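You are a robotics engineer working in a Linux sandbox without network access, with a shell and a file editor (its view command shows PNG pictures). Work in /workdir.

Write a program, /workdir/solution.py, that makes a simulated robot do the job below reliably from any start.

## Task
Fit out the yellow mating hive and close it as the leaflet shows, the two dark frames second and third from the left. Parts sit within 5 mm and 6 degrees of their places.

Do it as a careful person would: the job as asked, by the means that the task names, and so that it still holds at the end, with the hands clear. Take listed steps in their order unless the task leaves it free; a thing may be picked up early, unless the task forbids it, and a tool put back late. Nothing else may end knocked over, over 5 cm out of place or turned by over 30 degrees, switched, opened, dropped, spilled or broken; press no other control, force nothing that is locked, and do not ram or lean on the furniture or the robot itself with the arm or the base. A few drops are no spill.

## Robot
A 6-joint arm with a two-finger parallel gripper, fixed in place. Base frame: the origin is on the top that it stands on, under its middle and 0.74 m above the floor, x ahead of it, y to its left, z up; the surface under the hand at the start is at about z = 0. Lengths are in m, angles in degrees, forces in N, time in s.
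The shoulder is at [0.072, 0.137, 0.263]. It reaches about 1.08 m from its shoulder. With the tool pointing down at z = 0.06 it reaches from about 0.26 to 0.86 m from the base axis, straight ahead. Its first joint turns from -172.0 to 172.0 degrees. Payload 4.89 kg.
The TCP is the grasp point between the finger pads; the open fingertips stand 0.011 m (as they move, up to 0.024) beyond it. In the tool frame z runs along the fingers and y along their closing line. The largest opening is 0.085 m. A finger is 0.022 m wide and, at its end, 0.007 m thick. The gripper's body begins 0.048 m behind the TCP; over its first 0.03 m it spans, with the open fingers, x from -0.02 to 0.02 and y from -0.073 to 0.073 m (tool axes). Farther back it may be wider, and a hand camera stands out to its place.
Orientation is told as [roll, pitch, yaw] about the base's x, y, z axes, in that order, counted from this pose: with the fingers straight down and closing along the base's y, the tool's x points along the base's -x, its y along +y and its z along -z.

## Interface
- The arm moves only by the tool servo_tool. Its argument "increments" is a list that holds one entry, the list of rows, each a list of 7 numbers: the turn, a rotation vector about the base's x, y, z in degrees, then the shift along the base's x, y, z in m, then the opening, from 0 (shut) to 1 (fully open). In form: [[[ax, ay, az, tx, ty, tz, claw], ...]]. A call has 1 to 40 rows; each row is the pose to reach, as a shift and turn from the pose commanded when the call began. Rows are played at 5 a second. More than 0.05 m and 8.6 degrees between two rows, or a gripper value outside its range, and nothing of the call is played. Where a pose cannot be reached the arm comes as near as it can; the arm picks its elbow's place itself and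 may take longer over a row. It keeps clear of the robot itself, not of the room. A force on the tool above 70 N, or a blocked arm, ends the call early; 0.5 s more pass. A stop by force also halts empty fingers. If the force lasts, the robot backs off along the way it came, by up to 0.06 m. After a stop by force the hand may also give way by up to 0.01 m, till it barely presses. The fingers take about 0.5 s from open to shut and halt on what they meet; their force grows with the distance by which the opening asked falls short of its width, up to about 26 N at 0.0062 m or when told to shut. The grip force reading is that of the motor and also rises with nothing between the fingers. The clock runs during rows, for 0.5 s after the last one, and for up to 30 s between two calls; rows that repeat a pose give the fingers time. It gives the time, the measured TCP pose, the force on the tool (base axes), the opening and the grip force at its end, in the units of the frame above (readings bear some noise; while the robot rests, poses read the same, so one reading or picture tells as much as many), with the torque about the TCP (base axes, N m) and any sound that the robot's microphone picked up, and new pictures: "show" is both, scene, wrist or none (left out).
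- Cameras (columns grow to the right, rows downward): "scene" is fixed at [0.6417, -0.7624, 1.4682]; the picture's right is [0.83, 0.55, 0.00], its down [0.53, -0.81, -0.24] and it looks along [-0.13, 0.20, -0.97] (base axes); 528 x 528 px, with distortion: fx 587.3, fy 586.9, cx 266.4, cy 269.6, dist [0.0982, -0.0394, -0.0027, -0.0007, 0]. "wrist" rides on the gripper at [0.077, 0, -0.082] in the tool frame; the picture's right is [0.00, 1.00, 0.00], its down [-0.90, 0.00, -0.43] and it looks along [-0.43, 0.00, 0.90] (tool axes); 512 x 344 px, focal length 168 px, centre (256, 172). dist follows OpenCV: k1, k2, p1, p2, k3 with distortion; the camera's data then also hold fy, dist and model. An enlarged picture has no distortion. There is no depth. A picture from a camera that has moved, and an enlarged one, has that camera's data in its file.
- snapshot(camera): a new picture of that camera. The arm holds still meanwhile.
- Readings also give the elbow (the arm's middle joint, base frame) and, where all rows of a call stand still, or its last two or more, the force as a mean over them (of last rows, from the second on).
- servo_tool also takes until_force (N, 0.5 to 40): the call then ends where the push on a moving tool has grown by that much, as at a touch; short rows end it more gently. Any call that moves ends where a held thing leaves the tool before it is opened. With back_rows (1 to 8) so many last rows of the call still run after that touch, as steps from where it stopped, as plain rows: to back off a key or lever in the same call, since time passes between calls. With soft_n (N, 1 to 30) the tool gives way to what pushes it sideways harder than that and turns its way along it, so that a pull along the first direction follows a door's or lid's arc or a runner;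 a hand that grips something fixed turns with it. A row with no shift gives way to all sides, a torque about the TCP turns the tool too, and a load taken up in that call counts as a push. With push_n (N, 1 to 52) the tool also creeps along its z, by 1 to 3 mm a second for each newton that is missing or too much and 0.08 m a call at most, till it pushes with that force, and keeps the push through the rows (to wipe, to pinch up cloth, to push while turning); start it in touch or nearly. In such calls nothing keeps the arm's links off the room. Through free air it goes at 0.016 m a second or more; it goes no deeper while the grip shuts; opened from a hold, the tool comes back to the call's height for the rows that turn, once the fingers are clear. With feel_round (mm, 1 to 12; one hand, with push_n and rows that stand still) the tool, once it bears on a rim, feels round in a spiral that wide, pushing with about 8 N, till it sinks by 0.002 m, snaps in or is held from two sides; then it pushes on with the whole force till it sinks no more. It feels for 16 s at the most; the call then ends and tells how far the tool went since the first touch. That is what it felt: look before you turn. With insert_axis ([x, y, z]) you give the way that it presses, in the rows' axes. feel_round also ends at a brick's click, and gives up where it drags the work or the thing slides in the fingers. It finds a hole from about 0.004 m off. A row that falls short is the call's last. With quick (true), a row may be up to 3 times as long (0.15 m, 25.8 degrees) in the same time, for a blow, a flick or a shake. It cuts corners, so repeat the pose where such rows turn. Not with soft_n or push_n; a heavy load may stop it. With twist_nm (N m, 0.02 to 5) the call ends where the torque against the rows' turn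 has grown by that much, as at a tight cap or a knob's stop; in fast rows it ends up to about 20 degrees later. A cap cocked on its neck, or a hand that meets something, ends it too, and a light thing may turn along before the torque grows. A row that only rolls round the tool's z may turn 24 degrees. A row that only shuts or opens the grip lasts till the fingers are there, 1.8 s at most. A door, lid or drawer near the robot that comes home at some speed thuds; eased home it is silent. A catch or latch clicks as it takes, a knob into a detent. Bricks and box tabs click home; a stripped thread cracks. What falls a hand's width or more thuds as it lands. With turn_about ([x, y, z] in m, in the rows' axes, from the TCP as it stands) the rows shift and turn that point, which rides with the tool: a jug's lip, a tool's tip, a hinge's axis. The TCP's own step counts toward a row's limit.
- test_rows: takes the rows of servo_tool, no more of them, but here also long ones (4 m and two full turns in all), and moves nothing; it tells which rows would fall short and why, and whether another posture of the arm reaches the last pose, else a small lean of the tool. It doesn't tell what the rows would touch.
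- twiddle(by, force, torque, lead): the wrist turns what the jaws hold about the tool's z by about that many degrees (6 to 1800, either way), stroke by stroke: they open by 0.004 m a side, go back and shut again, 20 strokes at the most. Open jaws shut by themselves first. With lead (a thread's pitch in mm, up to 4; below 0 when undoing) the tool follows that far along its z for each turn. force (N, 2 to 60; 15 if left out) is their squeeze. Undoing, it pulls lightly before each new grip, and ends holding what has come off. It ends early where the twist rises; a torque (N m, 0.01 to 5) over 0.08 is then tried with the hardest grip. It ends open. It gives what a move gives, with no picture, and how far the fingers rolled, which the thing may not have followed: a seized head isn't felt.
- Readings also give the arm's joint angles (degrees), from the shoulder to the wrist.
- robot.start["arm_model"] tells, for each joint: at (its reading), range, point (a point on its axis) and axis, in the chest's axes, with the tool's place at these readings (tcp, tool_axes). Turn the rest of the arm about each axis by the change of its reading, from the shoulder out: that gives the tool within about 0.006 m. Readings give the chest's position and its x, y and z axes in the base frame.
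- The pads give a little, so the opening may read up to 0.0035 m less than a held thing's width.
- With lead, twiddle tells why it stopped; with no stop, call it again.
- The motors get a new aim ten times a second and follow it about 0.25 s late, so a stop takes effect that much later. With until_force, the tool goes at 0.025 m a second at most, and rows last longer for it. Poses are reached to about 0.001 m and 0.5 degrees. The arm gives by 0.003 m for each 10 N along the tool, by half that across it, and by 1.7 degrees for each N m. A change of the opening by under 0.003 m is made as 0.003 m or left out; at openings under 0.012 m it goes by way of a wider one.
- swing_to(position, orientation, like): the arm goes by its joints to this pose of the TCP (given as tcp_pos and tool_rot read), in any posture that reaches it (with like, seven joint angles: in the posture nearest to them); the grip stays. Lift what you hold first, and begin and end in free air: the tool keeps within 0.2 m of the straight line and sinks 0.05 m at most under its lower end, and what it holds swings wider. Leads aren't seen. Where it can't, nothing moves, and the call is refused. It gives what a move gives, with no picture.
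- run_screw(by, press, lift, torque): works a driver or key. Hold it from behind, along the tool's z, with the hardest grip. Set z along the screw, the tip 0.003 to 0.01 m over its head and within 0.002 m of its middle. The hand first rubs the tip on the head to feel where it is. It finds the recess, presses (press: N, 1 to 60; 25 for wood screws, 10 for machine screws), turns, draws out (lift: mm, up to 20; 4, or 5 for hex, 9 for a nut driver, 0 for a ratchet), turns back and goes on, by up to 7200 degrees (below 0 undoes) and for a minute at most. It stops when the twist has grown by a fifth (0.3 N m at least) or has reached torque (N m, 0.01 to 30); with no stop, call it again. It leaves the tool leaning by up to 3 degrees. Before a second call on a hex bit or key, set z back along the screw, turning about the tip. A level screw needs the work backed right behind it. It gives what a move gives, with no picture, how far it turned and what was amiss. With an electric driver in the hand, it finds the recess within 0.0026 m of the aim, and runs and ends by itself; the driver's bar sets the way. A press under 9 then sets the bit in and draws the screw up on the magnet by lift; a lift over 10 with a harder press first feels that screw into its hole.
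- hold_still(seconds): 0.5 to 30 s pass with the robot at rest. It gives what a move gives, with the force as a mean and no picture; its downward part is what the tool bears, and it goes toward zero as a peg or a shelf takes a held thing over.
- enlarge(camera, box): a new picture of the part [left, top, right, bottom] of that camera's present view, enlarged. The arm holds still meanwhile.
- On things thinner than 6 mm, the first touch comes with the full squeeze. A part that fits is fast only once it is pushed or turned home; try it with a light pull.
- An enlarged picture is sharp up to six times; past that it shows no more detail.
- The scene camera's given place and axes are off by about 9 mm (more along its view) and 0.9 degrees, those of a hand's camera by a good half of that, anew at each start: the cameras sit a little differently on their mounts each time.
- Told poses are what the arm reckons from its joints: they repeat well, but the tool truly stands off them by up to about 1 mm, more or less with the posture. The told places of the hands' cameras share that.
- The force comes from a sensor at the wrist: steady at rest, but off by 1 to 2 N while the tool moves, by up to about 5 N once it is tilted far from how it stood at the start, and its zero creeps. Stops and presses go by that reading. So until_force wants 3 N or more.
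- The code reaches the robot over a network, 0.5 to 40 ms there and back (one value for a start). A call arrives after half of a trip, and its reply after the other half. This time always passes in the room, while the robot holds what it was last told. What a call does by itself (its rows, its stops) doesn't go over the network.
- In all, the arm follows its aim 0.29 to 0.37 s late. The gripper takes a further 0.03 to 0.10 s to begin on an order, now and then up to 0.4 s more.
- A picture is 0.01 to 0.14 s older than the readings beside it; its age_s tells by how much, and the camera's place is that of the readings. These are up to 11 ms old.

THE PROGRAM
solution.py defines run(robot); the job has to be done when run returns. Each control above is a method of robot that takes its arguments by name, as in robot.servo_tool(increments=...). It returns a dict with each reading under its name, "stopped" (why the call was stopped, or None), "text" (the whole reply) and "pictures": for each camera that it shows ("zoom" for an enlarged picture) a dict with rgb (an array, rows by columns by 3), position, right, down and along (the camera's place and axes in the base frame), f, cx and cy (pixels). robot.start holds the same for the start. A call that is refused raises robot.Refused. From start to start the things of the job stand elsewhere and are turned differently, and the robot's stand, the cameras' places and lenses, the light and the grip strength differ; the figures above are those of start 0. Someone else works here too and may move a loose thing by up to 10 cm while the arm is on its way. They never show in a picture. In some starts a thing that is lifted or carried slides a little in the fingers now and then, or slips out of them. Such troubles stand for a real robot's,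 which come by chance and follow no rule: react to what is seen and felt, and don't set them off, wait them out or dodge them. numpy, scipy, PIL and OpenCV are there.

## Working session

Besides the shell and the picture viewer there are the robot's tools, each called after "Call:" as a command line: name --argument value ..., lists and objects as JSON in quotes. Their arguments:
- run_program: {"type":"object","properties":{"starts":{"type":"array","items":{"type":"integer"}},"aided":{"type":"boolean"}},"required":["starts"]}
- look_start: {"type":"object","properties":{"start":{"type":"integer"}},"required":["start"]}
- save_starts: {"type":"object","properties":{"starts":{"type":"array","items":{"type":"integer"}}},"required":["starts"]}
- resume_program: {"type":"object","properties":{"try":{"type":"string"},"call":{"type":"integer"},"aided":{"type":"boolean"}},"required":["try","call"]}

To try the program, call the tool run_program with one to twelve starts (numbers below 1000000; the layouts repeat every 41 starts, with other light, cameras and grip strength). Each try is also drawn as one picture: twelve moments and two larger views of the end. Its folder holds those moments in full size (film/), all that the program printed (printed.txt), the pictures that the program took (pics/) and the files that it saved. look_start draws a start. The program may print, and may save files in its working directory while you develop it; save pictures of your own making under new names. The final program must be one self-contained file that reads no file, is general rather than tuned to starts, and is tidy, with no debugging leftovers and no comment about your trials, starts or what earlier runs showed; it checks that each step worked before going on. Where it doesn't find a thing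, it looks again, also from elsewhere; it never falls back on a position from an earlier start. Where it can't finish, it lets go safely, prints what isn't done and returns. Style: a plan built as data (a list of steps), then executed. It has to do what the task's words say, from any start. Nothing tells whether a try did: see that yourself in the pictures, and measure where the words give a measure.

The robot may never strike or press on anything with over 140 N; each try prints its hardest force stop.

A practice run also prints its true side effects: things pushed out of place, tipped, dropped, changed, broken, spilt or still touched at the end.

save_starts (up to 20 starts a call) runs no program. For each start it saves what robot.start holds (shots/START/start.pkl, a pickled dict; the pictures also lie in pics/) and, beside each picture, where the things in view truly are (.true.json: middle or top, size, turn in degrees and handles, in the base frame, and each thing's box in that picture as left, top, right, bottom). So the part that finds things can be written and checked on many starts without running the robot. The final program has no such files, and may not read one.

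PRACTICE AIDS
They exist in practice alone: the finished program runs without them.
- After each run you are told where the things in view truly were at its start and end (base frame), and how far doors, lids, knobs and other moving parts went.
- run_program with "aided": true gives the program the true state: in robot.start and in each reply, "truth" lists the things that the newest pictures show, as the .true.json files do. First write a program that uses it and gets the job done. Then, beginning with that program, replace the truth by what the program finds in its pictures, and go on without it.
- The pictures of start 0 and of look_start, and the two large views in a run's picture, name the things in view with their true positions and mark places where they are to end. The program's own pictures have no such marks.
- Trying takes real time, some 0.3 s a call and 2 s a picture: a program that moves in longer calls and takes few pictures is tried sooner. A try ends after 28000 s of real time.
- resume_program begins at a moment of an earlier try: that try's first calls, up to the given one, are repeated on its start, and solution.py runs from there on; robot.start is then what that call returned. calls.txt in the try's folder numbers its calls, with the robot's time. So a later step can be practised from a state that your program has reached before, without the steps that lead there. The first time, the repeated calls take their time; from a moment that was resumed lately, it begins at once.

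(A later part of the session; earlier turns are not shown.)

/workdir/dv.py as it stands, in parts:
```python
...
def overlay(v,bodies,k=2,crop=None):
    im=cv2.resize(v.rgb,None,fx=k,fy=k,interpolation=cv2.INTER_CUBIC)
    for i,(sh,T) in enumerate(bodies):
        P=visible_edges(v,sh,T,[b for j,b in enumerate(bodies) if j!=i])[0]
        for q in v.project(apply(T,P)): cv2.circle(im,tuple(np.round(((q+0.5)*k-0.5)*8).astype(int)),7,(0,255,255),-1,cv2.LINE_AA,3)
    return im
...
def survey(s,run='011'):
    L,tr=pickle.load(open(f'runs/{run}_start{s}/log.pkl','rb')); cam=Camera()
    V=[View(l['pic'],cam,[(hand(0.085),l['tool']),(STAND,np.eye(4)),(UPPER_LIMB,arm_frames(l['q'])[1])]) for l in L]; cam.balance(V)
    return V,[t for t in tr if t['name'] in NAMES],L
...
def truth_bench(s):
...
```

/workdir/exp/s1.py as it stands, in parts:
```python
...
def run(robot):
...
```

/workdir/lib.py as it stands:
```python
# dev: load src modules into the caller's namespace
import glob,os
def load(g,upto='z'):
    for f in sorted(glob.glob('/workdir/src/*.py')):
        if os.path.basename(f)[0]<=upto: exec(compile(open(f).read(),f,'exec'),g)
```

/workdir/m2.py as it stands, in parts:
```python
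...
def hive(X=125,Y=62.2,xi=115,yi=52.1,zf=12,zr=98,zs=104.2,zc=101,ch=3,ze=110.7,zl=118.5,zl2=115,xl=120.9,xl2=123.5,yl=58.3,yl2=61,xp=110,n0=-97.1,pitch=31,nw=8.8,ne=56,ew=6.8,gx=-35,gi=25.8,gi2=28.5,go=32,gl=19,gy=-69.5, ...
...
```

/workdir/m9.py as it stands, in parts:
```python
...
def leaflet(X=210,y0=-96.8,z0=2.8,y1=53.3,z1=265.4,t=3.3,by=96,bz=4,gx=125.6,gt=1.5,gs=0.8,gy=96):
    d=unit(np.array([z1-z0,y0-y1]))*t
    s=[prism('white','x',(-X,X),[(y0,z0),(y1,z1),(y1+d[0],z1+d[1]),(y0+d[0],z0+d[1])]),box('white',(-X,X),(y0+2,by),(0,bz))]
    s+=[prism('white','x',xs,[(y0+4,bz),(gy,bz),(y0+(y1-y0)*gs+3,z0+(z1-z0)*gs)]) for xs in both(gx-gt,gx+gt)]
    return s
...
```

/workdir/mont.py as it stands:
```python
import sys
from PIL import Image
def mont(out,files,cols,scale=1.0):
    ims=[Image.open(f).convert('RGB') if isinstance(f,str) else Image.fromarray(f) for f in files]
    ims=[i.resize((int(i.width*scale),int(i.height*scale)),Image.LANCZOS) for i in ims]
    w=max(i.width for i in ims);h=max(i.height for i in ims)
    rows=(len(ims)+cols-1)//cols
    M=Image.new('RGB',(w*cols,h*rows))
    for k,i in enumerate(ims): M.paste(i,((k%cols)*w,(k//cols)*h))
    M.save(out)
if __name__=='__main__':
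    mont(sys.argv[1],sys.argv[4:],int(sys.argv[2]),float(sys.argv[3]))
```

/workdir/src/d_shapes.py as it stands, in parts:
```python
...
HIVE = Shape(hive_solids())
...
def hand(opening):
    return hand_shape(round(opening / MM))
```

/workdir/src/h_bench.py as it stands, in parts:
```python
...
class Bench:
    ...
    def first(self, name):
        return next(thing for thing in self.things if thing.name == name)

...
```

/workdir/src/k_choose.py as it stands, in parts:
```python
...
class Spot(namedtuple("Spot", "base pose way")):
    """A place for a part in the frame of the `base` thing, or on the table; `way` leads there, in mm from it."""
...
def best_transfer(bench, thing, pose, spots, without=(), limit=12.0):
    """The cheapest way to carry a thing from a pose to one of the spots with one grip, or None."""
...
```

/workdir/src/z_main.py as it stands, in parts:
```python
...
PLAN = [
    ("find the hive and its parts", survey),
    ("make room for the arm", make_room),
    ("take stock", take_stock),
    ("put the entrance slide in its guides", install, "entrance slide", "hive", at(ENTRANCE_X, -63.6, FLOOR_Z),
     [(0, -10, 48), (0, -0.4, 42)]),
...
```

```bash
cd /workdir && cat src/h_bench.py src/i_things.py src/j_find.py src/k_choose.py
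```

```text
# ---------------------------------------------------------------- getting about and taking pictures

class Bench:
    """The robot at its table, and what it knows of the things there."""

    def __init__(self, robot):
        self.robot, self.arm, self.camera = robot, Arm(robot), Camera()
        self.things = [Thing(name) for name, kind in KINDS.items() for _ in range(kind.count)]
        self.hive, self.leaflet = self.first("hive"), self.first("leaflet")
        self.load, self.load_pose, self.load_width = None, None, None
        self.leaflet_home, self.wide_views = None, []

    def first(self, name):
        return next(thing for thing in self.things if thing.name == name)

    def settle(self, thing, pose):
        """Note where a thing is. The hive and what is seated in it move as one."""
        thing.pose = pose
        if thing is self.hive or thing.seat is not None:
            self.hive.pose = pose if thing is self.hive else pose @ inverse(thing.seat)
            for rider in self.things:
                if rider.seat is not None:
                    rider.pose = self.hive.pose @ rider.seat

    def bodies(self, *without):
        return [(thing.shape, thing.pose) for thing in self.things
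                if thing.pose is not None and thing is not self.load and thing not in without]

    def carried(self):
        """The hand and its load, in the tool's frame."""
        if self.load is None:
            return [(hand(self.arm.opening), np.eye(4))]
        return [(hand(max(self.arm.width, 0)), np.eye(4)), (self.load.shape, self.load_pose)]

    def travel(self, joints):
        """Go to these joint angles if there is a free way."""
        steps = Room(self.bodies()).route(self.arm.joints, joints, self.carried())
        if steps is not None:
            self.arm.swing(steps, 0.13 if self.load else 0.2)
        return steps is not None

    def picture(self, points=None):
        """A picture from where the hand is, enlarged on the points as far as they fit in."""
        size = np.array(self.robot.start["pictures"]["wrist"]["rgb"].shape[1::-1])
        zoom = 1
        if points is not None:
            local = apply(inverse(self.arm.pose @ CAMERA_IN_TOOL @ twist(self.camera.correction)), points)
            pixels = size / 2 + self.robot.start["pictures"]["wrist"]["f"] * local[:, :2] / local[:, 2:].clip(0.01)
            low, high = pixels.min(0).clip(0, size), pixels.max(0).clip(0, size)
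            zoom = min(5, (size / (high - low + 16)).min())
        if zoom < 1.15:
            picture = self.robot.snapshot(camera="wrist")["pictures"]["wrist"]
        else:
            corner = ((low + high - size / zoom) / 2).clip(0, size - size / zoom)
            frame = [int(value) for value in (*corner, *(corner + size / zoom))]
            picture = self.robot.enlarge(camera="wrist", box=frame)["pictures"]["zoom"]
        robot = [(STAND, np.eye(4)), (UPPER_LIMB, arm_frames(self.arm.joints)[1])]
        return View(picture, self.camera, [(shape, self.arm.pose @ pose) for shape, pose in self.carried()] + robot)

    def overlook(self, reach, height, target):
        """A wide picture of the target from high up, taken without turning the arm's base."""
        centre = shift(*apply(shift(*HUB) @ turn("z", self.arm.joints[0]), (reach, SIDE_STEP, height)))
        options = []
        for yaw, pitch in itertools.product(range(0, 360, 15), range(-40, 51, 10)):
            tool = centre @ turn("z", yaw) @ turn("y", pitch) @ DOWN @ shift(z=TOOL_LENGTH)
            joints, eye = joints_for(tool), tool @ CAMERA_IN_TOOL @ turn("x", 15)
            if joints is not None and joints[1] < 30:
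                miss = angle_between(eye[:3, 2], target - eye[:3, 3])
                options.append((miss + 0.03 * np.abs(joints - self.arm.joints).max(), joints))
        self.arm.swing(np.linspace(self.arm.joints, min(options, key=lambda option: option[0])[1], 60), 0.2)
        return self.picture()

    def look_at(self, points, count, subject=(), earlier=()):
        """Pictures of the points from as different sides as can be reached."""
        centre = (points.min(0) + points.max(0)) / 2
        nearest = 0.22 + 0.7 * np.linalg.norm(points - centre, axis=1).max()
        probes = centre + 0.4 * (points[::max(1, len(points) // 8)] - centre)
        others, room, options = self.bodies(*subject), Room(self.bodies()), []
        for azimuth, lean, far in itertools.product(range(0, 360, 30), (15, 33), (1, 1.4, 1.9)):
            stand = shift(*centre) @ turn("z", azimuth) @ turn("x", 180 + lean) @ shift(z=-nearest * far)
            hidden = 1 - unhidden(probes, stand[:3, 3], others).mean()
            for roll in range(0, 360, 45):
                eye = stand @ turn("z", roll) @ turn("x", -10)
                joints = joints_for(eye @ inverse(CAMERA_IN_TOOL))
                if joints is not None:
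                    options.append((0.8 * far + 3 * hidden + max(0, angle_between(tool_pose(joints)[:3, 2], (0, 0, -1)) - 30) / 30,
                                    eye, joints))
        views = []
        for _ in range(count):
            eyes = [view.pose for view in [*earlier, *views]]

            def cost(option):
                alike = sum(1.5 * np.exp(-(angle_between(option[1][:3, 3] - centre, eye[:3, 3] - centre) / 35) ** 2)
                            + 0.6 * np.exp(-(angle_between(option[1][:3, 1], eye[:3, 1]) / 60) ** 2) for eye in eyes)
                return option[0] + alike + np.abs((option[2] - self.arm.joints) * [2, 1, 1, 1, 1, 1]).max() / 300

            free = (joints for _, _, joints in sorted(options, key=cost)
                    if room.clearance(joints, self.carried()) > 0.025 and self.same_side(room, joints))
            if any(self.travel(joints) for joints in itertools.islice(free, 12)):
                views.append(self.picture(points))
        return views

    def same_side(self, room, joints):
        """Whether the base can turn to these joint angles without its shoulder sweeping anything."""
        bases = np.linspace(self.arm.joints[0], joints[0], int(abs(joints[0] - self.arm.joints[0]) / 5) + 2)
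        return all(room.shoulder_is_free(round(base)) for base in bases[1:])


# ---------------------------------------------------------------- the things, and where to hold them

Grip = namedtuple("Grip", "pose width cost")
LEANS = (0, -12, 12, -22, 22, -32, 32)
ALL_ROUND = tuple(range(-180, 180, 15))


def grips(point, across, width, depths, leans=LEANS, cost=0.0, slant=0):
    """Grips that close along the heading `across`, with the fingertips `depths` past the point (mm).

    The tool leans about its closing line; the first of the depths costs least.
    """
    frame = shift(*np.multiply(point, MM)) @ turn("z", across - 90) @ turn("x", slant) @ DOWN
    return [Grip(frame @ turn("y", lean) @ shift(z=depth * MM - fingertip(width * MM)) @ turn("z", side), width * MM,
                 cost + 0.3 * rank)
            for (rank, depth), lean, side in itertools.product(enumerate(depths), leans, (0, 180))]


def round_grips(top, width, depths):
    return [grip for across in range(0, 180, 15) for grip in grips((0, 0, top), across, width, depths)]


UPRIGHT = (np.eye(4),)
HIVE_LIFT = 0.001
FURNISHINGS = ("hive", "basin", "leaflet", "parts board", "frame rack")
Kind = namedtuple("Kind", "shape count turns near floor attitudes grips", defaults=(0.004, UPRIGHT, ()))

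# `turns`: in how many positions about its upright axis it is alike; `near`: the thing it is first looked for by.
KINDS = {
    "hive": Kind(HIVE, 1, 1, None, HIVE_LIFT),
    "basin": Kind(BASIN, 1, 2, None, 0.0),
    "leaflet": Kind(LEAFLET, 1, 1, None, 0.0, grips=grips((0, 54.7, 264.6), 90, 3.3, (30,), (0, -20, 20), slant=-30)),
    "roof": Kind(ROOF, 1, 2, None, 0.008, grips=grips((0, 0, 62), 90, 18, (12, 9))),
    "crown board": Kind(CROWN, 1, 1, None, 0.008, grips=grips((2, 0, 22), 90, 16, (11, 9, 7), LEANS + (-42, 42))
                        + grips((7, 0, 22), 0, 54, (11, 9, 7), LEANS + (-42, 42), cost=1.0)),
    "parts board": Kind(TRAY, 1, 1, "crown board", 0.0),
    "feeder": Kind(FEEDER, 1, 2, "parts board", 0.008, grips=grips((0, 0, 96), 90, 10, (22, 14))),
    "candy block": Kind(CANDY, 2, 2, "parts board", grips=grips((0, 0, 89.7), 0, 28.4, (20, 14, 10, 7))),
    "queen cage": Kind(CAGE, 1, 12, "parts board", grips=round_grips(58, 22, (12, 9))),
    "entrance slide": Kind(SLIDE, 1, 1, "parts board", attitudes=tuple(turn("x", tilt) for tilt in (0, 30, 55, -90, 180)),
                           grips=grips((0, -18, 43), 0, 15, (6, 3), tuple(range(-100, 101, 10)))
                           + grips((0, -2.4, 40), 0, 50, (7, 4), ALL_ROUND, cost=0.5)),
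    "cork": Kind(CORK, 1, 12, "parts board", grips=round_grips(21, 32, (11, 8))),
    "excluder": Kind(EXCLUDER, 1, 2, "roof", 0.010, grips=grips((0, 0, 94), 0, 12, (11, 8))),
    "frame rack": Kind(RACK, 1, 1, "excluder", 0.0),
    "dark frame": Kind(DARK_FRAME, 2, 2, "frame rack", 0.016, grips=grips((0, 0, 88), 0, 16, (11, 8, 6))),
    "pale frame": Kind(PALE_FRAME, 3, 2, "frame rack", 0.016, grips=grips((0, 0, 88), 0, 16, (11, 8, 6))),
}


class Thing:
    """One thing on the table. Its pose is None while it is not found; once seated it rides with the hive."""

    def __init__(self, name):
        self.name, self.kind, self.shape = name, KINDS[name], KINDS[name].shape
        self.pose, self.seat = None, None

    @property
    def middle(self):
        return apply(self.pose, self.shape.middle)

    def corners(self, margin=0.0):
        """The corners of a box round the thing."""
        return apply(self.pose, list(itertools.product(*zip(self.shape.low - margin, self.shape.high + margin))))

    def twins(self, pose):
        return [pose @ turn("z", 360 * k / self.kind.turns) for k in range(self.kind.turns)]

    def error(self, pose):
        """How far it is from a pose: a distance and an angle."""
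        turned = min(np.linalg.norm(rotation_between(self.pose, twin)) for twin in self.twins(pose))
        angle = angle_between(self.pose[:3, 2], pose[:3, 2]) if self.kind.turns > 2 else turned
        return np.linalg.norm(self.middle - apply(pose, self.shape.middle)), angle


# ---------------------------------------------------------------- finding the things

SURE, FAIR = 0.45, 0.24
TABLE_QUARTERS = [(0.3, 0.3, 0.1), (0.7, 0.2, 0.0), (0.7, -0.25, 0.0), (0.3, -0.3, 0.0)]


def judge(bench, thing, pose, views, reach):
    """Fit a thing from a first guess. The quality falls with wrong colours, and where other things are in the way."""
    shape = SHEET if thing is bench.leaflet else thing.shape
    together = [other for other in bench.things if other is bench.hive or other.seat is not None]
    together = together if thing in together else [thing]
    others = bench.bodies(*together)
    riders = [(other.shape, pose @ inverse(thing.pose) @ other.pose) for other in together if other is not thing]
    level = thing.name in FURNISHINGS or thing.seat is not None or len(views) < 2
    lift, tilt = (0.3, 0.2) if level else (3, 10 if shape.radius < 0.045 else 3)
    match = fit(shape, pose, views, (reach / MM, reach / MM, lift, tilt, tilt, 8), reach, others + riders)
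    quality = match.quality * min(1, cover(shape, match.pose, views, others + riders) / 0.55)
    if any(gap(shape, match.pose, *other, enough=0.001) < -0.0045 for other in others if other[0] not in (TRAY, RACK)):
        quality *= 0.4
    return match._replace(quality=quality)


def recognise(bench, thing, views, centre=None, span=0.13):
    """Find a thing in the views, where it was or within `span` of `centre`. Tells whether it was found."""
    if not views:
        return False
    shape = SHEET if thing is bench.leaflet else thing.shape
    matches = [] if thing.pose is None else [judge(bench, thing, thing.pose, views, 0.005)]
    if not matches or matches[0].quality < SURE:
        floor = thing.kind.floor if thing.seat is None else apply(thing.pose, shape.corners)[:, 2].min()
        guesses = search(shape, thing.kind.attitudes, views, thing.middle if centre is None else centre, span, floor,
                         4 + 2 * thing.kind.count + len(thing.kind.attitudes))
        reach = np.clip(shape.radius / 8, 0.006, 0.02)
        found = [judge(bench, thing, guess, views, reach) for guess in guesses]
        if found and thing.kind.turns == 1:
            found.append(judge(bench, thing, max(found, key=lambda match: match.quality).pose @ turn("z", 180), views, reach))
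        matches += [match._replace(quality=match.quality * (0.85 if matches else 1)) for match in found]
    best = max(matches, key=lambda match: match.quality, default=None)
    if best is None or best.quality < FAIR:
        return False
    bench.settle(thing, best.pose)
    return True


def area(centre, span):
    return np.array(list(itertools.product(centre[0] + span * np.array([-1, 1]), centre[1] + span * np.array([-1, 1]), (0, 0.1))))


def spot_in_table(bench, thing, views):
    """Search the views for a thing by its neighbour, or else all over the table."""
    neighbour = bench.first(thing.kind.near) if thing.kind.near else None
    if neighbour is not None and neighbour.pose is not None and recognise(bench, thing, views, neighbour.middle, 0.3):
        return True
    return recognise(bench, thing, views, (0.5, 0.0), 0.65)


def locate(bench, thing, count=2):
    """Look at a thing closely. If it is not where it was, look round there, and then all over the table."""
    subject = [other for other in bench.things if other is thing or thing is bench.hive and other.seat is not None]
    for span, extra in ((None, 0), (0.16, 1), (0.3, 1), (0.5, 2)):
        views = []
        if span is not None or thing.pose is None:
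            neighbour = thing if thing.pose is not None else bench.first(thing.kind.near or "hive")
            centre = (0.55, 0.0) if span == 0.5 or neighbour.pose is None else neighbour.middle
            views = bench.look_at(area(centre, span or 0.2), count + extra, subject)
            if not recognise(bench, thing, views, centre, (span or 0.2) + 0.1):
                continue
        before = thing.middle
        views = bench.look_at(thing.corners(0.015), count + extra, subject)
        if recognise(bench, thing, views) and np.linalg.norm(thing.middle - before) < 0.02:
            return views
    raise Trouble(f"the {thing.name} was not found")


def survey(bench):
    """Look over the table from high up. The base stays still, as its shoulder might sweep the leaflet."""
    arm = bench.arm
    ready = arm.pose.copy()
    ready[:3, 3] = apply(shift(*HUB) @ turn("z", arm.joints[0]), (0.42, SIDE_STEP, 0.21))
    arm.move(ready, 0.15)
    arm.straighten_wrist()
    for stations in (((0.40, 0.6), (0.58, 0.45)), ((0.5, 0.55), (0.3, 0.5))):
        for order, station in zip((1, -1), stations):
            bench.wide_views += [bench.overlook(*station, np.array(target)) for target in TABLE_QUARTERS[::order]]
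        bench.camera.balance(bench.wide_views)
        for thing in bench.things:
            if thing.pose is None and thing.name not in ("dark frame", "pale frame"):
                if spot_in_table(bench, thing, bench.wide_views) and thing is bench.hive:
                    calibrate(bench, bench.wide_views)
        if bench.hive.pose is not None and bench.leaflet.pose is not None:
            break
    if bench.hive.pose is None:
        locate(bench, bench.hive)


def calibrate(bench, views):
    """Learn from views of the hive how the camera sits on its mount."""
    pose = shift(z=HIVE_LIFT - bench.hive.pose[2, 3]) @ bench.hive.pose
    bench.settle(bench.hive, fit(HIVE, pose, views, (10, 10, 0.05, 0.05, 0.05, 4), 0.01, bench.bodies(bench.hive), calibrate=True).pose)


def take_stock(bench):
    """Look closely at the hive and at both boards."""
    views = bench.look_at(bench.hive.corners(0.02), 4, [bench.hive])
    if not recognise(bench, bench.hive, views):
        views = locate(bench, bench.hive, 4)
    bench.camera.balance(views + bench.wide_views)
    calibrate(bench, views + bench.wide_views[::2])
    for names in (("crown board", "parts board", "feeder", "candy block", "queen cage", "entrance slide", "cork"),
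                  ("roof", "excluder", "frame rack", "pale frame", "dark frame")):
        group = [thing for name in names for thing in bench.things if thing.name == name]
        known = [thing.corners(0.02) for thing in group if thing.pose is not None]
        views = bench.look_at(np.vstack(known), 3, group) if known else []
        for thing in group:
            if thing.pose is None or not recognise(bench, thing, views):
                thing.pose = None
                spot_in_table(bench, thing, views)
    for thing in bench.things:
        if thing.pose is None and thing.kind.grips and thing is not bench.leaflet:
            locate(bench, thing)


# ---------------------------------------------------------------- choosing grips and places

STAND_OFF, LET_GO = 0.065, 0.006
Transfer = namedtuple("Transfer", "cost grip opening rise spot drop")


class Spot(namedtuple("Spot", "base pose way")):
    """A place for a part in the frame of the `base` thing, or on the table; `way` leads there, in mm from it."""

    def poses(self, drop=0.0):
        frame = np.eye(4) if self.base is None else self.base.pose
        return [frame @ shift(*np.multiply(offset, MM)) @ self.pose for offset in (*self.way, (0, 0, drop / MM))]


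def at(x, y, z, yaw=0):
    return shift(x * MM, y * MM, z * MM) @ turn("z", yaw)


def tightness(clearance):
    return 0.5 * max(0.0, 0.007 / clearance - 1) if clearance > 0.0008 else np.inf


def slant_cost(tool):
    return (angle_between(tool[:3, 2], (0, 0, -1)) / 40) ** 1.5


def backed_off(tool):
    return [tool @ shift(z=-distance) for distance in (0, 0.008, 0.02, 0.04, STAND_OFF)]


def hand_gap(room, opening, tools):
    return min(room.gap_to(hand(opening), tool) for tool in tools)


def within_reach(bench, room, tools):
    joints = [joints_for(tool) for tool in tools]
    return (all(angles is not None for angles in joints) and np.ptp(joints, axis=0).max() < 90
            and all(room.gap_to_arm(angles, [(hand(0.04), np.eye(4))]) > 0.002 for angles in joints)
            and bench.same_side(room, joints[0]))


def fits_round(shape, grip, opening):
    """Whether the fingers, this far open, get to their place without touching the part."""
    return all(gap(hand(opening), tool, shape, np.eye(4), 0.002) > 0.0007 for tool in backed_off(grip.pose)[:4])


def pick_cost(bench, room, shape, pose, grip, rise):
    """What it costs to take a part with this grip, and how far to open for it."""
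    tool = pose @ grip.pose
    lifted = [shift(z=rise * share) @ tool for share in (0, 0.3, 1)]
    if not within_reach(bench, room, [tool, backed_off(tool)[-1], lifted[-1]]) or not fits_round(shape, grip, grip.width + 0.003):
        return np.inf, None
    shut = hand_gap(room, grip.width, lifted)
    options = []
    for play in (0.012, 0.007, 0.004, 0.0025) if shut > 0.0008 else ():
        opening = grip.width + 2 * play
        if fits_round(shape, grip, opening):
            options.append((tightness(min(shut, hand_gap(room, opening, backed_off(tool)))) + tightness(play), opening))
            if options[-1][0] == 0:
                break
    return min(options, default=(np.inf, None))


def place_cost(bench, room, grip, spot):
    """What it costs to set a part down with this grip, and how far above its place to let go."""
    tools = [pose @ grip.pose for pose in spot.poses()]
    if not within_reach(bench, room, [tools[-1], tools[0], backed_off(tools[-1])[-1]]):
        return np.inf, None
    options = []
    for drop in (0.0, 0.002, 0.004, 0.006, 0.009):
        if options and min(options)[0] < 250 * drop:
            break
        tools = [pose @ grip.pose for pose in spot.poses(drop)]
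        way = [*tools, *(shift(z=height) @ tools[-1] for height in (0.01, 0.025))]
        clearance = min(hand_gap(room, grip.width, way), hand_gap(room, grip.width + LET_GO, backed_off(tools[-1])) + 0.001)
        options.append((tightness(clearance) + 250 * drop, drop))
    return min(options)


def best_transfer(bench, thing, pose, spots, without=(), limit=12.0):
    """The cheapest way to carry a thing from a pose to one of the spots with one grip, or None."""
    room = Room(bench.bodies(thing, *without))
    rise = next((rise for rise in (0.03, 0.06) if room.gap_to(thing.shape, shift(z=rise) @ pose) > 0.012), 0.11)
    spots = [spot._replace(pose=twin) for spot in spots for twin in thing.twins(spot.pose)]
    options = []
    for number, grip in enumerate(thing.kind.grips):
        start = joints_for(pose @ grip.pose)
        for spot in spots if start is not None else ():
            tool = spot.poses()[-1] @ grip.pose
            end = joints_for(tool)
            if end is not None:
                cost = grip.cost + slant_cost(pose @ grip.pose) + slant_cost(tool) + np.abs(end - start).max() / 500
                options.append((cost + max(abs(start[5]), abs(end[5]), 140) / 30 - 140 / 30, number, spot))
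    best, picks = None, {}
    for cost, number, spot in sorted(options, key=lambda option: option[0]):
        grip = thing.kind.grips[number]
        if cost > limit:
            break
        if number not in picks:
            picks[number] = pick_cost(bench, room, thing.shape, pose, grip, rise)
        if cost + picks[number][0] < limit:
            placing, drop = place_cost(bench, room, grip, spot)
            if cost + picks[number][0] + placing < limit:
                best = Transfer(cost + picks[number][0] + placing, grip, picks[number][1], rise, spot, drop)
                limit = 0.8 * best.cost - 0.1
    return best


def free_spots(bench, thing, attitudes=UPRIGHT, count=4):
    """Places on the table or a board with room all round, the roomiest and handiest first."""
    bodies = bench.bodies(thing)
    table = Delaunay(np.vstack([apply(pose, shape.corners)[:, :2] for shape, pose in bodies]))
    grid = np.mgrid[-0.2:1.1:0.02, -0.8:0.8:0.02, 1:2].transpose(1, 2, 3, 0)[:, :, 0]
    points = grid.reshape(-1, 3)
    heights = np.max([np.zeros(len(points))] + [1 - shape.cast(apply(inverse(pose), points), np.tile(-pose[2, :3], (len(points), 1)))[0]
                                                for shape, pose in bodies + [(STAND, np.eye(4))]], axis=0)
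    heights[table.find_simplex(points[:, :2]) < 0] = 1
    heights = heights.reshape(grid.shape[:2])
    footprint = np.hypot(*(thing.shape.high - thing.shape.low)[:2]) / 2
    flat = sum(0.02 * distance_transform_edt(np.abs(heights - level) < 0.004) for level in (0.0, 0.008))
    room = 0.02 * distance_transform_edt(heights < 0.012)
    score = np.where(flat > footprint + 0.015, np.minimum(room - footprint, 0.08), -1)
    score = score - 0.1 * np.abs(np.linalg.norm(grid[..., :2] - HUB[:2], axis=2) - 0.55)
    spots = []
    for _ in range(count):
        i, j = np.unravel_index(score.argmax(), score.shape)
        if score[i, j] > -0.5:
            spots += [Spot(None, shift(*grid[i, j, :2], heights[i, j]) @ turn("z", yaw) @ resting(thing.shape, attitude), [(0, 0, 25)])
                      for attitude in attitudes for yaw in range(0, 360 // thing.kind.turns, 45)]
        score[max(0, i - 4):i + 5, max(0, j - 4):j + 5] = -1
    return spots


def rests(bench, thing):
    """Places to set a part down at, in order to take it with another grip."""
    if thing.shape is not SLIDE:
        return free_spots(bench, thing)
    hooked_on_walls = [Spot(bench.hive, at(73, side * 45.9, SPACER_Z - 34.3, 90 + 90 * side), [(0, -4 * side, 46), (0, 0, 12)])
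                       for side in (1, -1)]
    return hooked_on_walls + free_spots(bench, thing, [turn("x", 56)], 2)


def next_transfer(bench, thing, spot):
    """What to carry next, and how, to get the thing to the spot: itself, maybe by way of a rest, or what blocks it."""
    direct = best_transfer(bench, thing, thing.pose, [spot])
    if direct and direct.cost < 5:
        return thing, direct
    for rest in rests(bench, thing):
        second = best_transfer(bench, thing, rest.poses()[-1], [spot], limit=direct.cost - 1 if direct else 10)
        first = second and best_transfer(bench, thing, thing.pose, [rest], limit=direct.cost - second.cost if direct else 12)
        if first:
            return thing, first
    if direct:
        return thing, direct
    places = thing.middle, spot.poses()[-1][:3, 3]
    loose = [other for other in bench.things if other.kind.grips and other.pose is not None and other.seat is None
             and other not in (thing, bench.leaflet)]
    for other in sorted(loose, key=lambda other: other.shape.distance(apply(inverse(other.pose), places)).min())[:3]:
        if best_transfer(bench, thing, thing.pose, [spot, *rests(bench, thing)[:8]], [other]):
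            aside = best_transfer(bench, other, other.pose, free_spots(bench, other))
            if aside:
                return other, aside
    raise Trouble(f"no way was found to take the {thing.name}")
```

```bash
cd /workdir && cat src/l_hands.py src/m_leaflet.py src/z_main.py; cat dv.py t11.py
```

```text
# ---------------------------------------------------------------- taking and setting down

TOUCH = 4.0
NUDGES = [(0, 0), (0, 0), (1.2, 0), (-1.2, 0), (0, 1.2), (0, -1.2)]


def go_to(bench, tool):
    joints = joints_for(tool)
    if joints is None or not bench.travel(joints):
        raise Trouble("no free way was found for the arm")


def holds(bench, width):
    return max(width - 0.005, 0.001) < bench.arm.width < width + 0.003


def take(bench, thing, transfer):
    """Look once more from just above, reach in by feel, shut the fingers and lift."""
    arm, grip, planned = bench.arm, transfer.grip, thing.pose
    arm.opening = transfer.opening
    go_to(bench, backed_off(planned @ grip.pose)[-1])
    if not recognise(bench, thing, [bench.picture(thing.corners(0.03))]):
        raise Trouble(f"the {thing.name} is not where it was")
    distance, angle = thing.error(planned)
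    if distance > 0.006 or angle > 6:
        raise Trouble(f"the {thing.name} has moved")
    tool = nearest_twin(thing, thing.pose, planned) @ grip.pose
    if arm.follow(backed_off(tool)[::-4], 0.022, until_force=TOUCH) and np.linalg.norm((arm.pose - tool)[:3, 3]) > 0.003:
        raise Trouble(f"the hand met something on its way to the {thing.name}")
    arm.set_fingers(0)
    if not holds(bench, grip.width):
        raise Trouble(f"the fingers missed the {thing.name}")
    bench.load, bench.load_pose, bench.load_width = thing, inverse(grip.pose), grip.width
    if arm.move(shift(z=transfer.rise) @ arm.pose, 0.022, until_force=12) or not holds(bench, grip.width):
        raise Trouble(f"the {thing.name} did not come up")


def nearest_twin(thing, pose, like):
    """The pose, turned as near to `like` as the thing's symmetry allows."""
    if thing.kind.turns > 2:
        return pose @ turn("z", heading((inverse(pose) @ like)[:3, 0]))
    return min(thing.twins(pose), key=lambda twin: np.linalg.norm(rotation_between(twin, like)))


def study_load(bench, views):
    """See how the part sits between the fingers; it may have slid or swung since it was taken."""
    tool, shape, others = bench.arm.pose, bench.load.shape, bench.bodies()

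    def trial(slide, swing, leeway, reach):
        pad = shift(z=fingertip(bench.load_width) - 0.005)
        guess = tool @ shift(z=slide) @ pad @ turn("y", swing) @ inverse(pad) @ bench.load_pose
        return fit(shape, guess, views, leeway, reach, others, tool[:3, :3])

    best = trial(0, 0, (1.5, 0.5, 1.0, 0.5, 2, 0.5), 0.003)
    if best.quality < 0.6:
        slipped = max((trial(slide, swing, (4, 0.5, 4, 0.5, 8, 0.5), 0.005) for slide in (0, 0.006)
                       for swing in (0, -10, 10, -22, 22)), key=lambda match: match.quality)
        best = slipped if slipped.quality > 1.15 * best.quality else best
    if best.quality < FAIR:
        raise Trouble(f"the {bench.load.name} is not seen in the hand")
    bench.load_pose = inverse(tool) @ best.pose


def line_up(bench, spot):
    """Hold the load over the spot, and see both in the same pictures."""
    arm, load = bench.arm, bench.load
    for _ in range(4):
        hover = spot.poses()[0] @ inverse(bench.load_pose)
        go_to(bench, vantage(bench, hover, spot.base))
        here = apply(arm.pose @ bench.load_pose, load.shape.corners)
        views = [bench.picture(np.vstack([here, apply(spot.poses()[-1], load.shape.corners)]))]
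        if spot.base is not None:
            views.append(bench.picture(spot.base.corners(0.01)))
        study_load(bench, views)
        if spot.base is not None and not recognise(bench, spot.base, views):
            locate(bench, bench.hive)
        better = spot.poses()[0] @ inverse(bench.load_pose)
        if np.linalg.norm((better - hover)[:3, 3]) < 0.006 and np.linalg.norm(rotation_between(better, hover)) < 4:
            return
    raise Trouble(f"the {load.name} could not be lined up")


def vantage(bench, hover, base):
    """The hover pose, or one beside it if the load would hide what it is to go on."""
    if base is None or bench.load.shape.radius < 0.1:
        return hover
    room = Room(bench.bodies())
    options = [shift(z=0.06) @ shift(*(side * unit(hover[:3, 1] * [1, 1, 0]) - back * unit(hover[:3, 3] * [1, 1, 0]))) @ hover
               for back in (0, 0.1) for side in (-0.14, 0.14)]
    return next((tool for tool in options if joints_for(tool) is not None
                 and room.clearance(joints_for(tool), bench.carried()) > 0.02), hover)


def set_down(bench, transfer):
    """Lower the load by feel till it sits on its spot; where it catches, lift it and line it up anew."""
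    arm, thing, spot = bench.arm, bench.load, transfer.spot
    for nudge in NUDGES:
        line_up(bench, spot)
        grip = Grip(inverse(bench.load_pose), bench.load_width, 0)
        cost, drop = place_cost(bench, Room(bench.bodies()), grip, spot)
        if cost == np.inf and np.linalg.norm((grip.pose - transfer.grip.pose)[:3, 3]) > 0.003:
            raise Trouble(f"the {thing.name} has shifted too far in the hand")
        drop = drop if cost < np.inf else transfer.drop
        tools = [at(*nudge, 0) @ pose @ grip.pose for pose in spot.poses(drop)]
        if np.linalg.norm((arm.pose - tools[0])[:3, 3]) > 0.012:
            go_to(bench, tools[0])
        stopped = (arm.follow([*tools[:-1], shift(z=0.006) @ tools[-1]], 0.012, until_force=TOUCH)
                   or arm.move(shift(z=0 if drop else -0.003) @ tools[-1], 0.006, until_force=TOUCH))
        if not holds(bench, bench.load_width):
            raise Trouble(f"the {thing.name} slipped out")
        if not stopped or arm.pose[2, 3] - tools[-1][2, 3] < 0.003:
            let_go(bench)
            thing.pose = spot.poses()[-1]
            return
        arm.follow([tool for tool in tools[::-1] if tool[2, 3] > arm.pose[2, 3]] or tools[:1], 0.03)
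    raise Trouble(f"the {thing.name} would not go into its place")


def let_go(bench):
    arm = bench.arm
    bench.load.pose, bench.load = arm.pose @ bench.load_pose, None
    arm.set_fingers(bench.load_width + LET_GO)
    back_away(bench)


def back_away(bench):
    """Draw the hand back along its fingers, or upward where that is out of reach."""
    arm = bench.arm
    ways = [backed_off(arm.pose)[-1], shift(z=STAND_OFF) @ arm.pose, shift(z=STAND_OFF / 2) @ arm.pose]
    arm.move(next((tool for tool in ways if joints_for(tool) is not None), arm.pose), 0.025, until_force=8)


def recover(bench):
    """After trouble: put down what is still held, and get the hand clear."""
    arm, thing = bench.arm, bench.load
    if thing is not None and holds(bench, bench.load_width):
        room, grip = Room(bench.bodies()), Grip(inverse(bench.load_pose), bench.load_width, 0)
        spots = [Spot(None, thing.pose, [(0, 0, 100)])] + rests(bench, thing)
        for spot in spots:
            cost, drop = place_cost(bench, room, grip, spot)
            if cost < 6:
                return set_down(bench, Transfer(cost, grip, None, None, spot, drop))
        arm.move(shift(z=-0.2) @ arm.pose, 0.015, until_force=TOUCH)
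        return let_go(bench)
    if thing is not None:
        below = arm.pose @ bench.load_pose
        thing.pose, bench.load = shift(z=thing.kind.floor - apply(below, thing.shape.corners)[:, 2].min()) @ below, None
    elif arm.opening < arm.width:
        arm.set_fingers(arm.width + LET_GO)
    if Room(bench.bodies()).clearance(arm.joints, bench.carried()) < 0.02:
        back_away(bench)
    return None


def sits_well(bench, thing, spot):
    """Check in the pictures that a part that was let go is on its spot."""
    views = [bench.picture(thing.corners(0.03))]
    for last in (False, True):
        match = judge(bench, thing, spot.poses()[-1], views, 0.004)
        thing.pose = match.pose
        distance, angle = thing.error(spot.poses()[-1])
        if match.quality > (FAIR if last else SURE) and distance < 0.004 and angle < 5:
            return True
        if not last:
            views += bench.look_at(np.vstack([thing.corners(), bench.hive.corners()]), 2, bench.things, views)
            recognise(bench, spot.base, views[1:])
    return False


def install(bench, name, base, pose, way):
    """Bring one part of that name to its place in the hive."""
    spot = Spot(bench.first(base), pose, way)
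    loose = [thing for thing in bench.things if thing.name == name and thing.seat is None]
    thing = min(loose, key=lambda one: getattr(len(loose) > 1 and best_transfer(bench, one, one.pose, [spot]), "cost", np.inf))
    trouble = Trouble(f"the {name} does not stay in its place")
    for _ in range(8):
        try:
            locate(bench, thing, 2 + (thing.shape is SLIDE))
            carried, transfer = next_transfer(bench, thing, spot)
            if carried is not thing:
                locate(bench, carried)
            take(bench, carried, transfer)
            set_down(bench, transfer)
            if carried is thing and transfer.spot.way is way and sits_well(bench, thing, transfer.spot):
                thing.seat = inverse(bench.hive.pose) @ transfer.spot.poses()[-1]
                bench.settle(bench.hive, bench.hive.pose)
                return
        except Trouble as latest:
            trouble = latest
            print(f"Trying again: {trouble}.")
            recover(bench)
    raise trouble


# ---------------------------------------------------------------- the leaflet, which stands in the shoulder's sweep

def arm_room(bench, pose):
    """The clearance of a leaflet in this pose from the shoulder and upper arm, as they reach for the parts."""
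    parts = [thing.middle - HUB for thing in bench.things if thing.pose is not None and thing.kind.grips and thing is not bench.leaflet]
    leftmost = max(heading(part) - np.degrees(np.arcsin(SIDE_STEP / np.hypot(*part[:2]))) for part in parts)
    wire = apply(pose, SHEET.wire)
    sweep = min(capsule_gap(wire, *limbs([base, 0, 90, 90, 90, 0])[0]) for base in range(-60, 61, 4))
    reach = min(capsule_gap(wire, *limbs([leftmost + 2, lift, 30, 90, 90, 0])[1]) for lift in (50, 65, 80))
    return min(sweep, reach + 0.008)


def carry_leaflet(bench, target):
    """Lift the leaflet a little by its top edge and stand it at the target."""
    arm, leaflet = bench.arm, bench.leaflet
    room = Room(bench.bodies(leaflet))
    usable = [grip for grip in leaflet.kind.grips
              if within_reach(bench, Room(bench.bodies()), backed_off(leaflet.pose @ grip.pose)[::4])
              and within_reach(bench, room, [target @ grip.pose, leaflet.pose @ grip.pose])]
    if not usable:
        raise Trouble("the leaflet is out of reach")
    grip = min(usable, key=lambda grip: slant_cost(leaflet.pose @ grip.pose) + abs(joints_for(leaflet.pose @ grip.pose)[5]) / 300)
    arm.opening = 0.04
    go_to(bench, backed_off(leaflet.pose @ grip.pose)[-1])
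    arm.move(leaflet.pose @ grip.pose, 0.022, until_force=TOUCH)
    arm.set_fingers(0)
    if holds(bench, grip.width):
        grip = grip._replace(pose=inverse(leaflet.pose) @ arm.pose)
        arm.move(shift(z=0.005) @ arm.pose, 0.02)
        arm.move(shift(z=0.005) @ target @ grip.pose, 0.02, until_force=TOUCH + 1)
        arm.move(shift(z=-0.005) @ arm.pose, 0.01)
        leaflet.pose = arm.pose @ inverse(grip.pose)
    arm.set_fingers(0.04)
    back_away(bench)
    locate(bench, leaflet)


def make_room(bench):
    """Stand the leaflet back as little as lets the arm pass."""
    leaflet = bench.leaflet
    if leaflet.pose is None or arm_room(bench, leaflet.pose) > 0.012:
        return
    locate(bench, leaflet)
    bench.leaflet_home = leaflet.pose
    room = Room(bench.bodies(leaflet))
    for _ in range(3):
        if arm_room(bench, leaflet.pose) > 0.004 or not bench.same_side(Room(bench.bodies()), [60]):
            return
        options = [(0.2 * np.hypot(x, y) - yaw / 5000, bench.leaflet_home @ shift(x, y) @ turn("z", yaw))
                   for x in np.arange(0, 0.13, 0.01) for y in np.arange(-0.03, 0.041, 0.01) for yaw in range(-28, 1, 4)]
        options = sorted(((cost - min(arm_room(bench, pose), 0.012) * 3, pose) for cost, pose in options), key=lambda option: option[0])
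        least = min(0.008, room.gap_to(LEAFLET, leaflet.pose, table=False))
        carry_leaflet(bench, next((pose for _, pose in options if room.gap_to(LEAFLET, pose, table=False) >= least), leaflet.pose))


def restore_leaflet(bench):
    for _ in range(3):
        if bench.leaflet_home is None:
            return
        distance, angle = bench.leaflet.error(bench.leaflet_home)
        if distance < 0.025 and angle < 12:
            return
        locate(bench, bench.leaflet)
        carry_leaflet(bench, bench.leaflet_home)


def stand_clear(bench):
    bench.arm.opening = FULL_OPENING
    bench.travel(np.array([bench.arm.joints[0], 0, 80, 80, 90, bench.arm.joints[5]]))


# ---------------------------------------------------------------- the plan

def hang(name, notch):
    return install, name, "hive", at(notch, 0, RIM_Z - KINDS[name].shape.solids[0][:, 2].min() / MM), [(0, 0, 100)]


# Each step: what it does, the function, and its arguments. A part's place is given in the frame of the
# thing that takes it, with the way there.
PLAN = [
    ("find the hive and its parts", survey),
    ("make room for the arm", make_room),
    ("take stock", take_stock),
    ("put the entrance slide in its guides", install, "entrance slide", "hive", at(ENTRANCE_X, -63.6, FLOOR_Z),
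     [(0, -10, 48), (0, -0.4, 42)]),
    ("stand the feeder at the right end", install, "feeder", "hive", at(FEEDER_X, 0, FLOOR_Z), [(0, 0, 118)]),
    ("put a candy block in the feeder's front half", install, "candy block", "hive", at(FEEDER_X, -26, FLOOR_Z + 3), [(0, 0, 115)]),
    ("put a candy block in the feeder's back half", install, "candy block", "hive", at(FEEDER_X, 26, FLOOR_Z + 3), [(0, 0, 115)]),
    ("hang the excluder beside the feeder", *hang("excluder", EXCLUDER_NOTCH)),
    ("hang a dark frame second from the left", *hang("dark frame", NOTCHES[1])),
    ("hang a dark frame third from the left", *hang("dark frame", NOTCHES[2])),
    ("hang a pale frame first from the left", *hang("pale frame", NOTCHES[0])),
    ("hang a pale frame fourth from the left", *hang("pale frame", NOTCHES[3])),
    ("hang a pale frame fifth from the left", *hang("pale frame", NOTCHES[4])),
    ("lay the crown board on, its big hole over the feeder", install, "crown board", "hive", at(0, 0, LEDGE_Z), [(0, 0, 25)]),
    ("put the cork in the big hole", install, "cork", "crown board", at(BIG_HOLE_X, 0, 0), [(0, 0, 18)]),
    ("hang the queen cage in the small hole", install, "queen cage", "crown board", at(SMALL_HOLE_X, 0, -36), [(0, 0, 54)]),
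    ("put the roof on", install, "roof", "hive", at(0, 0, 95), [(0, 0, 55)]),
]
TIDY_UP = [
    ("put the leaflet back", restore_leaflet),
    ("take the hand clear", stand_clear),
]


def execute(bench, steps):
    """Take the steps in their order, up to one that fails."""
    for number, (_, action, *arguments) in enumerate(steps):
        try:
            action(bench, *arguments)
        except (Trouble, bench.robot.Refused) as trouble:
            print(f"Stopped: {trouble}. Not done: {'; '.join(step[0] for step in steps[number:])}.")
            return False
    return True


def run(robot):
    bench = Bench(robot)
    done = execute(bench, PLAN)
    if execute(bench, TIDY_UP) and done:
        print("The hive is fitted out and closed.")
# dev helpers on top of src
import lib,pickle,glob,json,time,sys; lib.load(globals())
from mont import mont
np.set_printoptions(precision=3,suppress=True,linewidth=160)
NAMES={'mating hive body':HIVE,'pale wax frame':PALE_FRAME,'dark comb frame':DARK_FRAME,'bee candy block':CANDY,'entrance slide':SLIDE,'hive feeder':FEEDER,'queen excluder':EXCLUDER,'crown board':CROWN,'queen cage':CAGE,'feed hole cork':CORK,'hive roof':ROOF,'mating hive leaflet':LEAFLET}
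def tpose(t):
    sh=NAMES[t['name']]
    return shift(*t['centre'])@turn('z',t['yaw'])@turn('x',t['tilt'] if 'slide' in t['name'] else 0)@shift(*-sh.middle)
def tool(l):
    T=shift(*l['tcp']); T[:3,:3]=Rotation.from_euler('xyz',l['rot'],degrees=True).as_matrix()@np.diag([-1.,1,-1]); return T
def getviews(s,cam):
    L=pickle.load(open(f'runs/007_start{s}/log.pkl','rb'))
    V=[]
    for l in L[2:]:
        v=View(l['pic'],cam,[(hand(l['width']),tool(l))]); v.tag=l['tag']; v.truth=l['truth']; V.append(v)
    cam.balance(V[:3])
    tr=[t for t in L[0]['truth'] if t['name'] in NAMES]
    for l in L[1:]:
        for n in NAMES:
            a=[t for t in l['truth'] if t['name']==n]
            if len(a)>sum(t['name']==n for t in tr): tr=[t for t in tr if t['name']!=n]+a
    return V,tr
def overlay(v,bodies,k=2,crop=None):
    im=cv2.resize(v.rgb,None,fx=k,fy=k,interpolation=cv2.INTER_CUBIC)
    for i,(sh,T) in enumerate(bodies):
        P=visible_edges(v,sh,T,[b for j,b in enumerate(bodies) if j!=i])[0]
        for q in v.project(apply(T,P)): cv2.circle(im,tuple(np.round(((q+0.5)*k-0.5)*8).astype(int)),7,(0,255,255),-1,cv2.LINE_AA,3)
    return im
def labels(v,bodies,st=2):
    U,W=np.meshgrid(np.arange(0,v.size[0],st),np.arange(0,v.size[1],st)); px=np.column_stack([U.ravel(),W.ravel()])
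    rays=unit(np.column_stack([(px-v.centre)/v.focal,np.ones(len(px))]))@v.pose[:3,:3].T; o=v.pose[:3,3]
    best=np.full(len(px),np.inf); lab=np.full(len(px),-1); who=np.full(len(px),-1); up=np.zeros(len(px))
    for i,(sh,T) in enumerate(list(bodies)+v.foreground):
        near=np.where(np.linalg.norm(np.cross(rays,apply(T,sh.middle)-o),axis=1)<sh.radius)[0]
        for a in range(0,len(near),5000):
            n=near[a:a+5000]; r,f=sh.cast(apply(inverse(T),o),rays[n]@T[:3,:3]); ok=r<best[n]
            best[n[ok]]=r[ok]; lab[n[ok]]=sh.colours[f[ok]]; who[n[ok]]=i; up[n[ok]]=sh.planes[f[ok],:3]@T[2,:3]
    G=o+rays*(-o[2]/np.minimum(rays[:,2],-1e-6))[:,None]
    return lab.reshape(U.shape),who.reshape(U.shape),up.reshape(U.shape),G.reshape(*U.shape,3),v.rgb[::st,::st]
import re
def survey(s,run='011'):
    L,tr=pickle.load(open(f'runs/{run}_start{s}/log.pkl','rb')); cam=Camera()
    V=[View(l['pic'],cam,[(hand(0.085),l['tool']),(STAND,np.eye(4)),(UPPER_LIMB,arm_frames(l['q'])[1])]) for l in L]; cam.balance(V)
    return V,[t for t in tr if t['name'] in NAMES],L
KN={'mating hive body':'hive','pale wax frame':'pale frame','dark comb frame':'dark frame','bee candy block':'candy block','entrance slide':'entrance slide','hive feeder':'feeder','queen excluder':'excluder','crown board':'crown board','queen cage':'queen cage','feed hole cork':'cork','hive roof':'roof','mating hive leaflet':'leaflet'}
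def truth_bench(s):
    st=pickle.load(open(f'shots/{s}/start.pkl','rb'))
    class Rb: start=st
    b=Bench(Rb()); T=json.load(open(glob.glob(f'shots/{s}/pics/*scene.true.json')[0])); T=T if isinstance(T,list) else T['things']
    for t in T:
        if t['name'] in KN:
            th=[x for x in b.things if x.name==KN[t['name']] and x.pose is None][0]; th.pose=tpose(t)
    ex=b.first('excluder').pose; b.first('frame rack').pose=shift(*ex[:2,3])@turn('z',heading(ex[:3,0]))@shift(0.0225)
    # board: guess from the parts that stand on it
    on=[x.middle[:2] for x in b.things if x.name in('feeder','candy block','queen cage','crown board')]
    a=45 if s not in(0,8) else 0
    b.first('parts board').pose=shift(*(np.mean(on,0)+[0.02,0]))@turn('z',a); b.first('parts board').shape=Shape([box("dark", (-149, 149), (-159.6, 159.6), (0, 8))])
    return b
from dv import *
for s in map(int,sys.argv[1:]):
    b=truth_bench(s); b.leaflet.pose=None; b.arm.joints=np.array([0,0,80,80,90,0.]); print(s,end=': '); t0=time.time()
    for d,act,*a in PLAN[3:]:
        name,base,pose,way=a; spot=Spot(b.first(base),pose,way)
        th=[x for x in b.things if x.name==name and x.seat is None][0]
        for k in range(4):
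            try: c,tr=next_transfer(b,th,spot)
            except Trouble as e: print('FAIL',name,end=' '); th.pose=spot.poses()[-1]; break
            sl=lambda T:angle_between(T[:3,2],(0,0,-1))
            print('%s%s %.1f(%d,%d,o%d%s)'%(c.name[:2],'' if tr.spot.way is way else '*' if tr.spot.base else '#',tr.cost,sl(c.pose@tr.grip.pose),sl(tr.spot.poses()[-1]@tr.grip.pose),(tr.opening-tr.grip.width)*500+.5,',d%d'%(tr.drop*1e3) if tr.drop else ''),end=' ',flush=True)
            c.pose=tr.spot.poses()[-1]
            if c is th and tr.spot.way is way: break
        th.seat=inverse(b.hive.pose)@th.pose
    print('%.0fs'%(time.time()-t0))
```

View /workdir/start0/pics/000_scene.png

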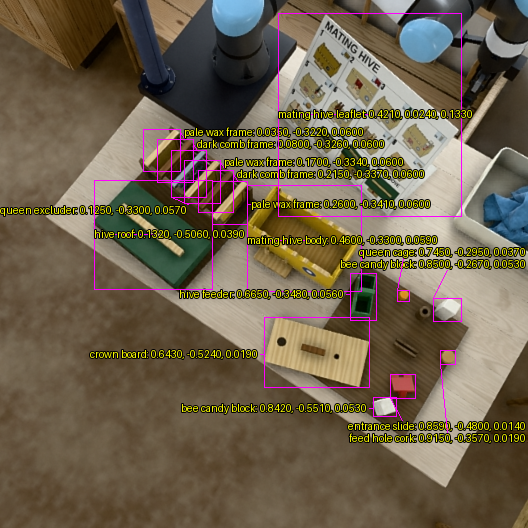

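```bash
cd /workdir && cat lib.py exp/s1.py && python - <<'E'
from dv import *
print(len(HIVE.wire),len(HIVE.planes),len(hand(0.03).wire),len(hand(0.03).planes))
import cProfile,pstats
b=truth_bench(0); b.leaflet.pose=None; b.arm.joints=np.array([0,0,80,80,90,0.])
d,act,name,base,pose,way=PLAN[5]; spot=Spot(b.first(base),pose,way)
f=b.first('feeder'); f.pose=b.hive.pose@PLAN[4][4]
th=b.first(name)
cProfile.run('r=best_transfer(b,th,th.pose,[spot])','tmp/prof'); print(r.cost,r.drop)
pstats.Stats('tmp/prof').sort_stats('cumtime').print_stats(14)
E
```

```text
# dev: load src modules into the caller's namespace
import glob,os
def load(g,upto='z'):
    for f in sorted(glob.glob('/workdir/src/*.py')):
        if os.path.basename(f)[0]<=upto: exec(compile(open(f).read(),f,'exec'),g)
import pickle
def run(robot):
    b=Bench(robot); arm=b.arm
    arm.move(shift(0,0,0.47-arm.pose[2,3])@arm.pose,0.2); arm.straighten_wrist()
    V=[]
    T=[(0.3,0.3,0.1),(0.7,0.2,0),(0.7,-0.25,0),(0.3,-0.3,0)]
    for reach,ts in ((0.58,T),(0.36,T[::-1])):
        for t in ts:
            v=b.overlook(reach,np.array(t))
            V.append(dict(pic=dict(rgb=v.rgb,f=v.focal,cx=v.centre[0]+.5,cy=v.centre[1]+.5,position=v.mount[:3,3],right=v.mount[:3,0],down=v.mount[:3,1],along=v.mount[:3,2]),tool=arm.pose,q=arm.joints,truth=arm.reply.get('truth')))
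    pickle.dump((V,robot.start.get('truth')),open('log.pkl','wb'))
    print(arm.reply['time'])
1976 236 1081 76
7.217368059488766 0.009
Mon Dec 28 15:50:56 2026    tmp/prof

         228668 function calls (224146 primitive calls) in 0.790 seconds

   Ordered by: cumulative time
   List reduced from 184 to 14 due to restriction <14>

   ncalls  tottime  percall  cumtime  percall filename:lineno(function)
        1    0.000    0.000    0.790    0.790 {built-in method builtins.exec}
        1    0.000    0.000    0.790    0.790 <string>:1(<module>)
        1    0.001    0.001    0.790    0.790 /workdir/src/k_choose.py:82(best_transfer)
       24    0.002    0.000    0.728    0.030 /workdir/src/k_choose.py:66(place_cost)
6890/2368    0.002    0.000    0.670    0.000 {built-in method builtins.min}
      264    0.000    0.000    0.670    0.003 /workdir/src/k_choose.py:33(hand_gap)
     1440    0.001    0.000    0.669    0.000 /workdir/src/k_choose.py:34(<genexpr>)
     1177    0.006    0.000    0.657    0.001 /workdir/src/g_arm.py:71(gap_to)
     1793    0.090    0.000    0.625    0.000 /workdir/src/b_geom.py:139(gap)
     3433    0.097    0.000    0.369    0.000 /workdir/src/b_geom.py:133(distance)
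     3433    0.233    0.000    0.233    0.000 {method 'reduceat' of 'numpy.ufunc' objects}
    29889    0.147    0.000    0.147    0.000 {method 'reduce' of 'numpy.ufunc' objects}
      132    0.000    0.000    0.093    0.001 {built-in method builtins.all}
       36    0.000    0.000    0.083    0.002 /workdir/src/k_choose.py:37(within_reach)
```

```bash
cd /workdir && ls runs | tr '\n' ' '; ls runs/011_start10 runs/011_start10/film; ls tmp | head -80 | tr '\n' ' '
```

```text
003_start0 004_start8 005_start1 005_start13 005_start15 005_start18 005_start24 005_start7 005_start8 006_start16 007_start0 007_start1 007_start11 007_start15 007_start18 007_start22 007_start25 007_start3 007_start5 007_start9 008_start9 009_start9 010_start18 011_start0 011_start1 011_start10 011_start13 011_start15 011_start18 011_start20 011_start24 runs/011_start10:
calls.txt
film
film.png
log.pkl
pics
printed.txt
solution.py

runs/011_start10/film:
00_0s.png
01_0s.png
02_6s.png
03_6s.png
04_6s.png
05_13s.png
06_13s.png
07_20s.png
08_20s.png
09_20s.png
10_23s.png
11_23s.png
D.pkl R.pkl T16.npy X.pkl a.png b.png c.png prof x16.npy x16b.npy x16c.npy 
```

```bash
cd /workdir && python - <<'E'
from dv import *
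V,tr,L=survey(10)
v=V[1]; fg=v.foreground; v.foreground=[]
im=overlay(v,[fg[0]],k=3)
cv2.imwrite('tmp/a.png',im[500:,200:1340,::-1])
E
```

```text
(no output)
```

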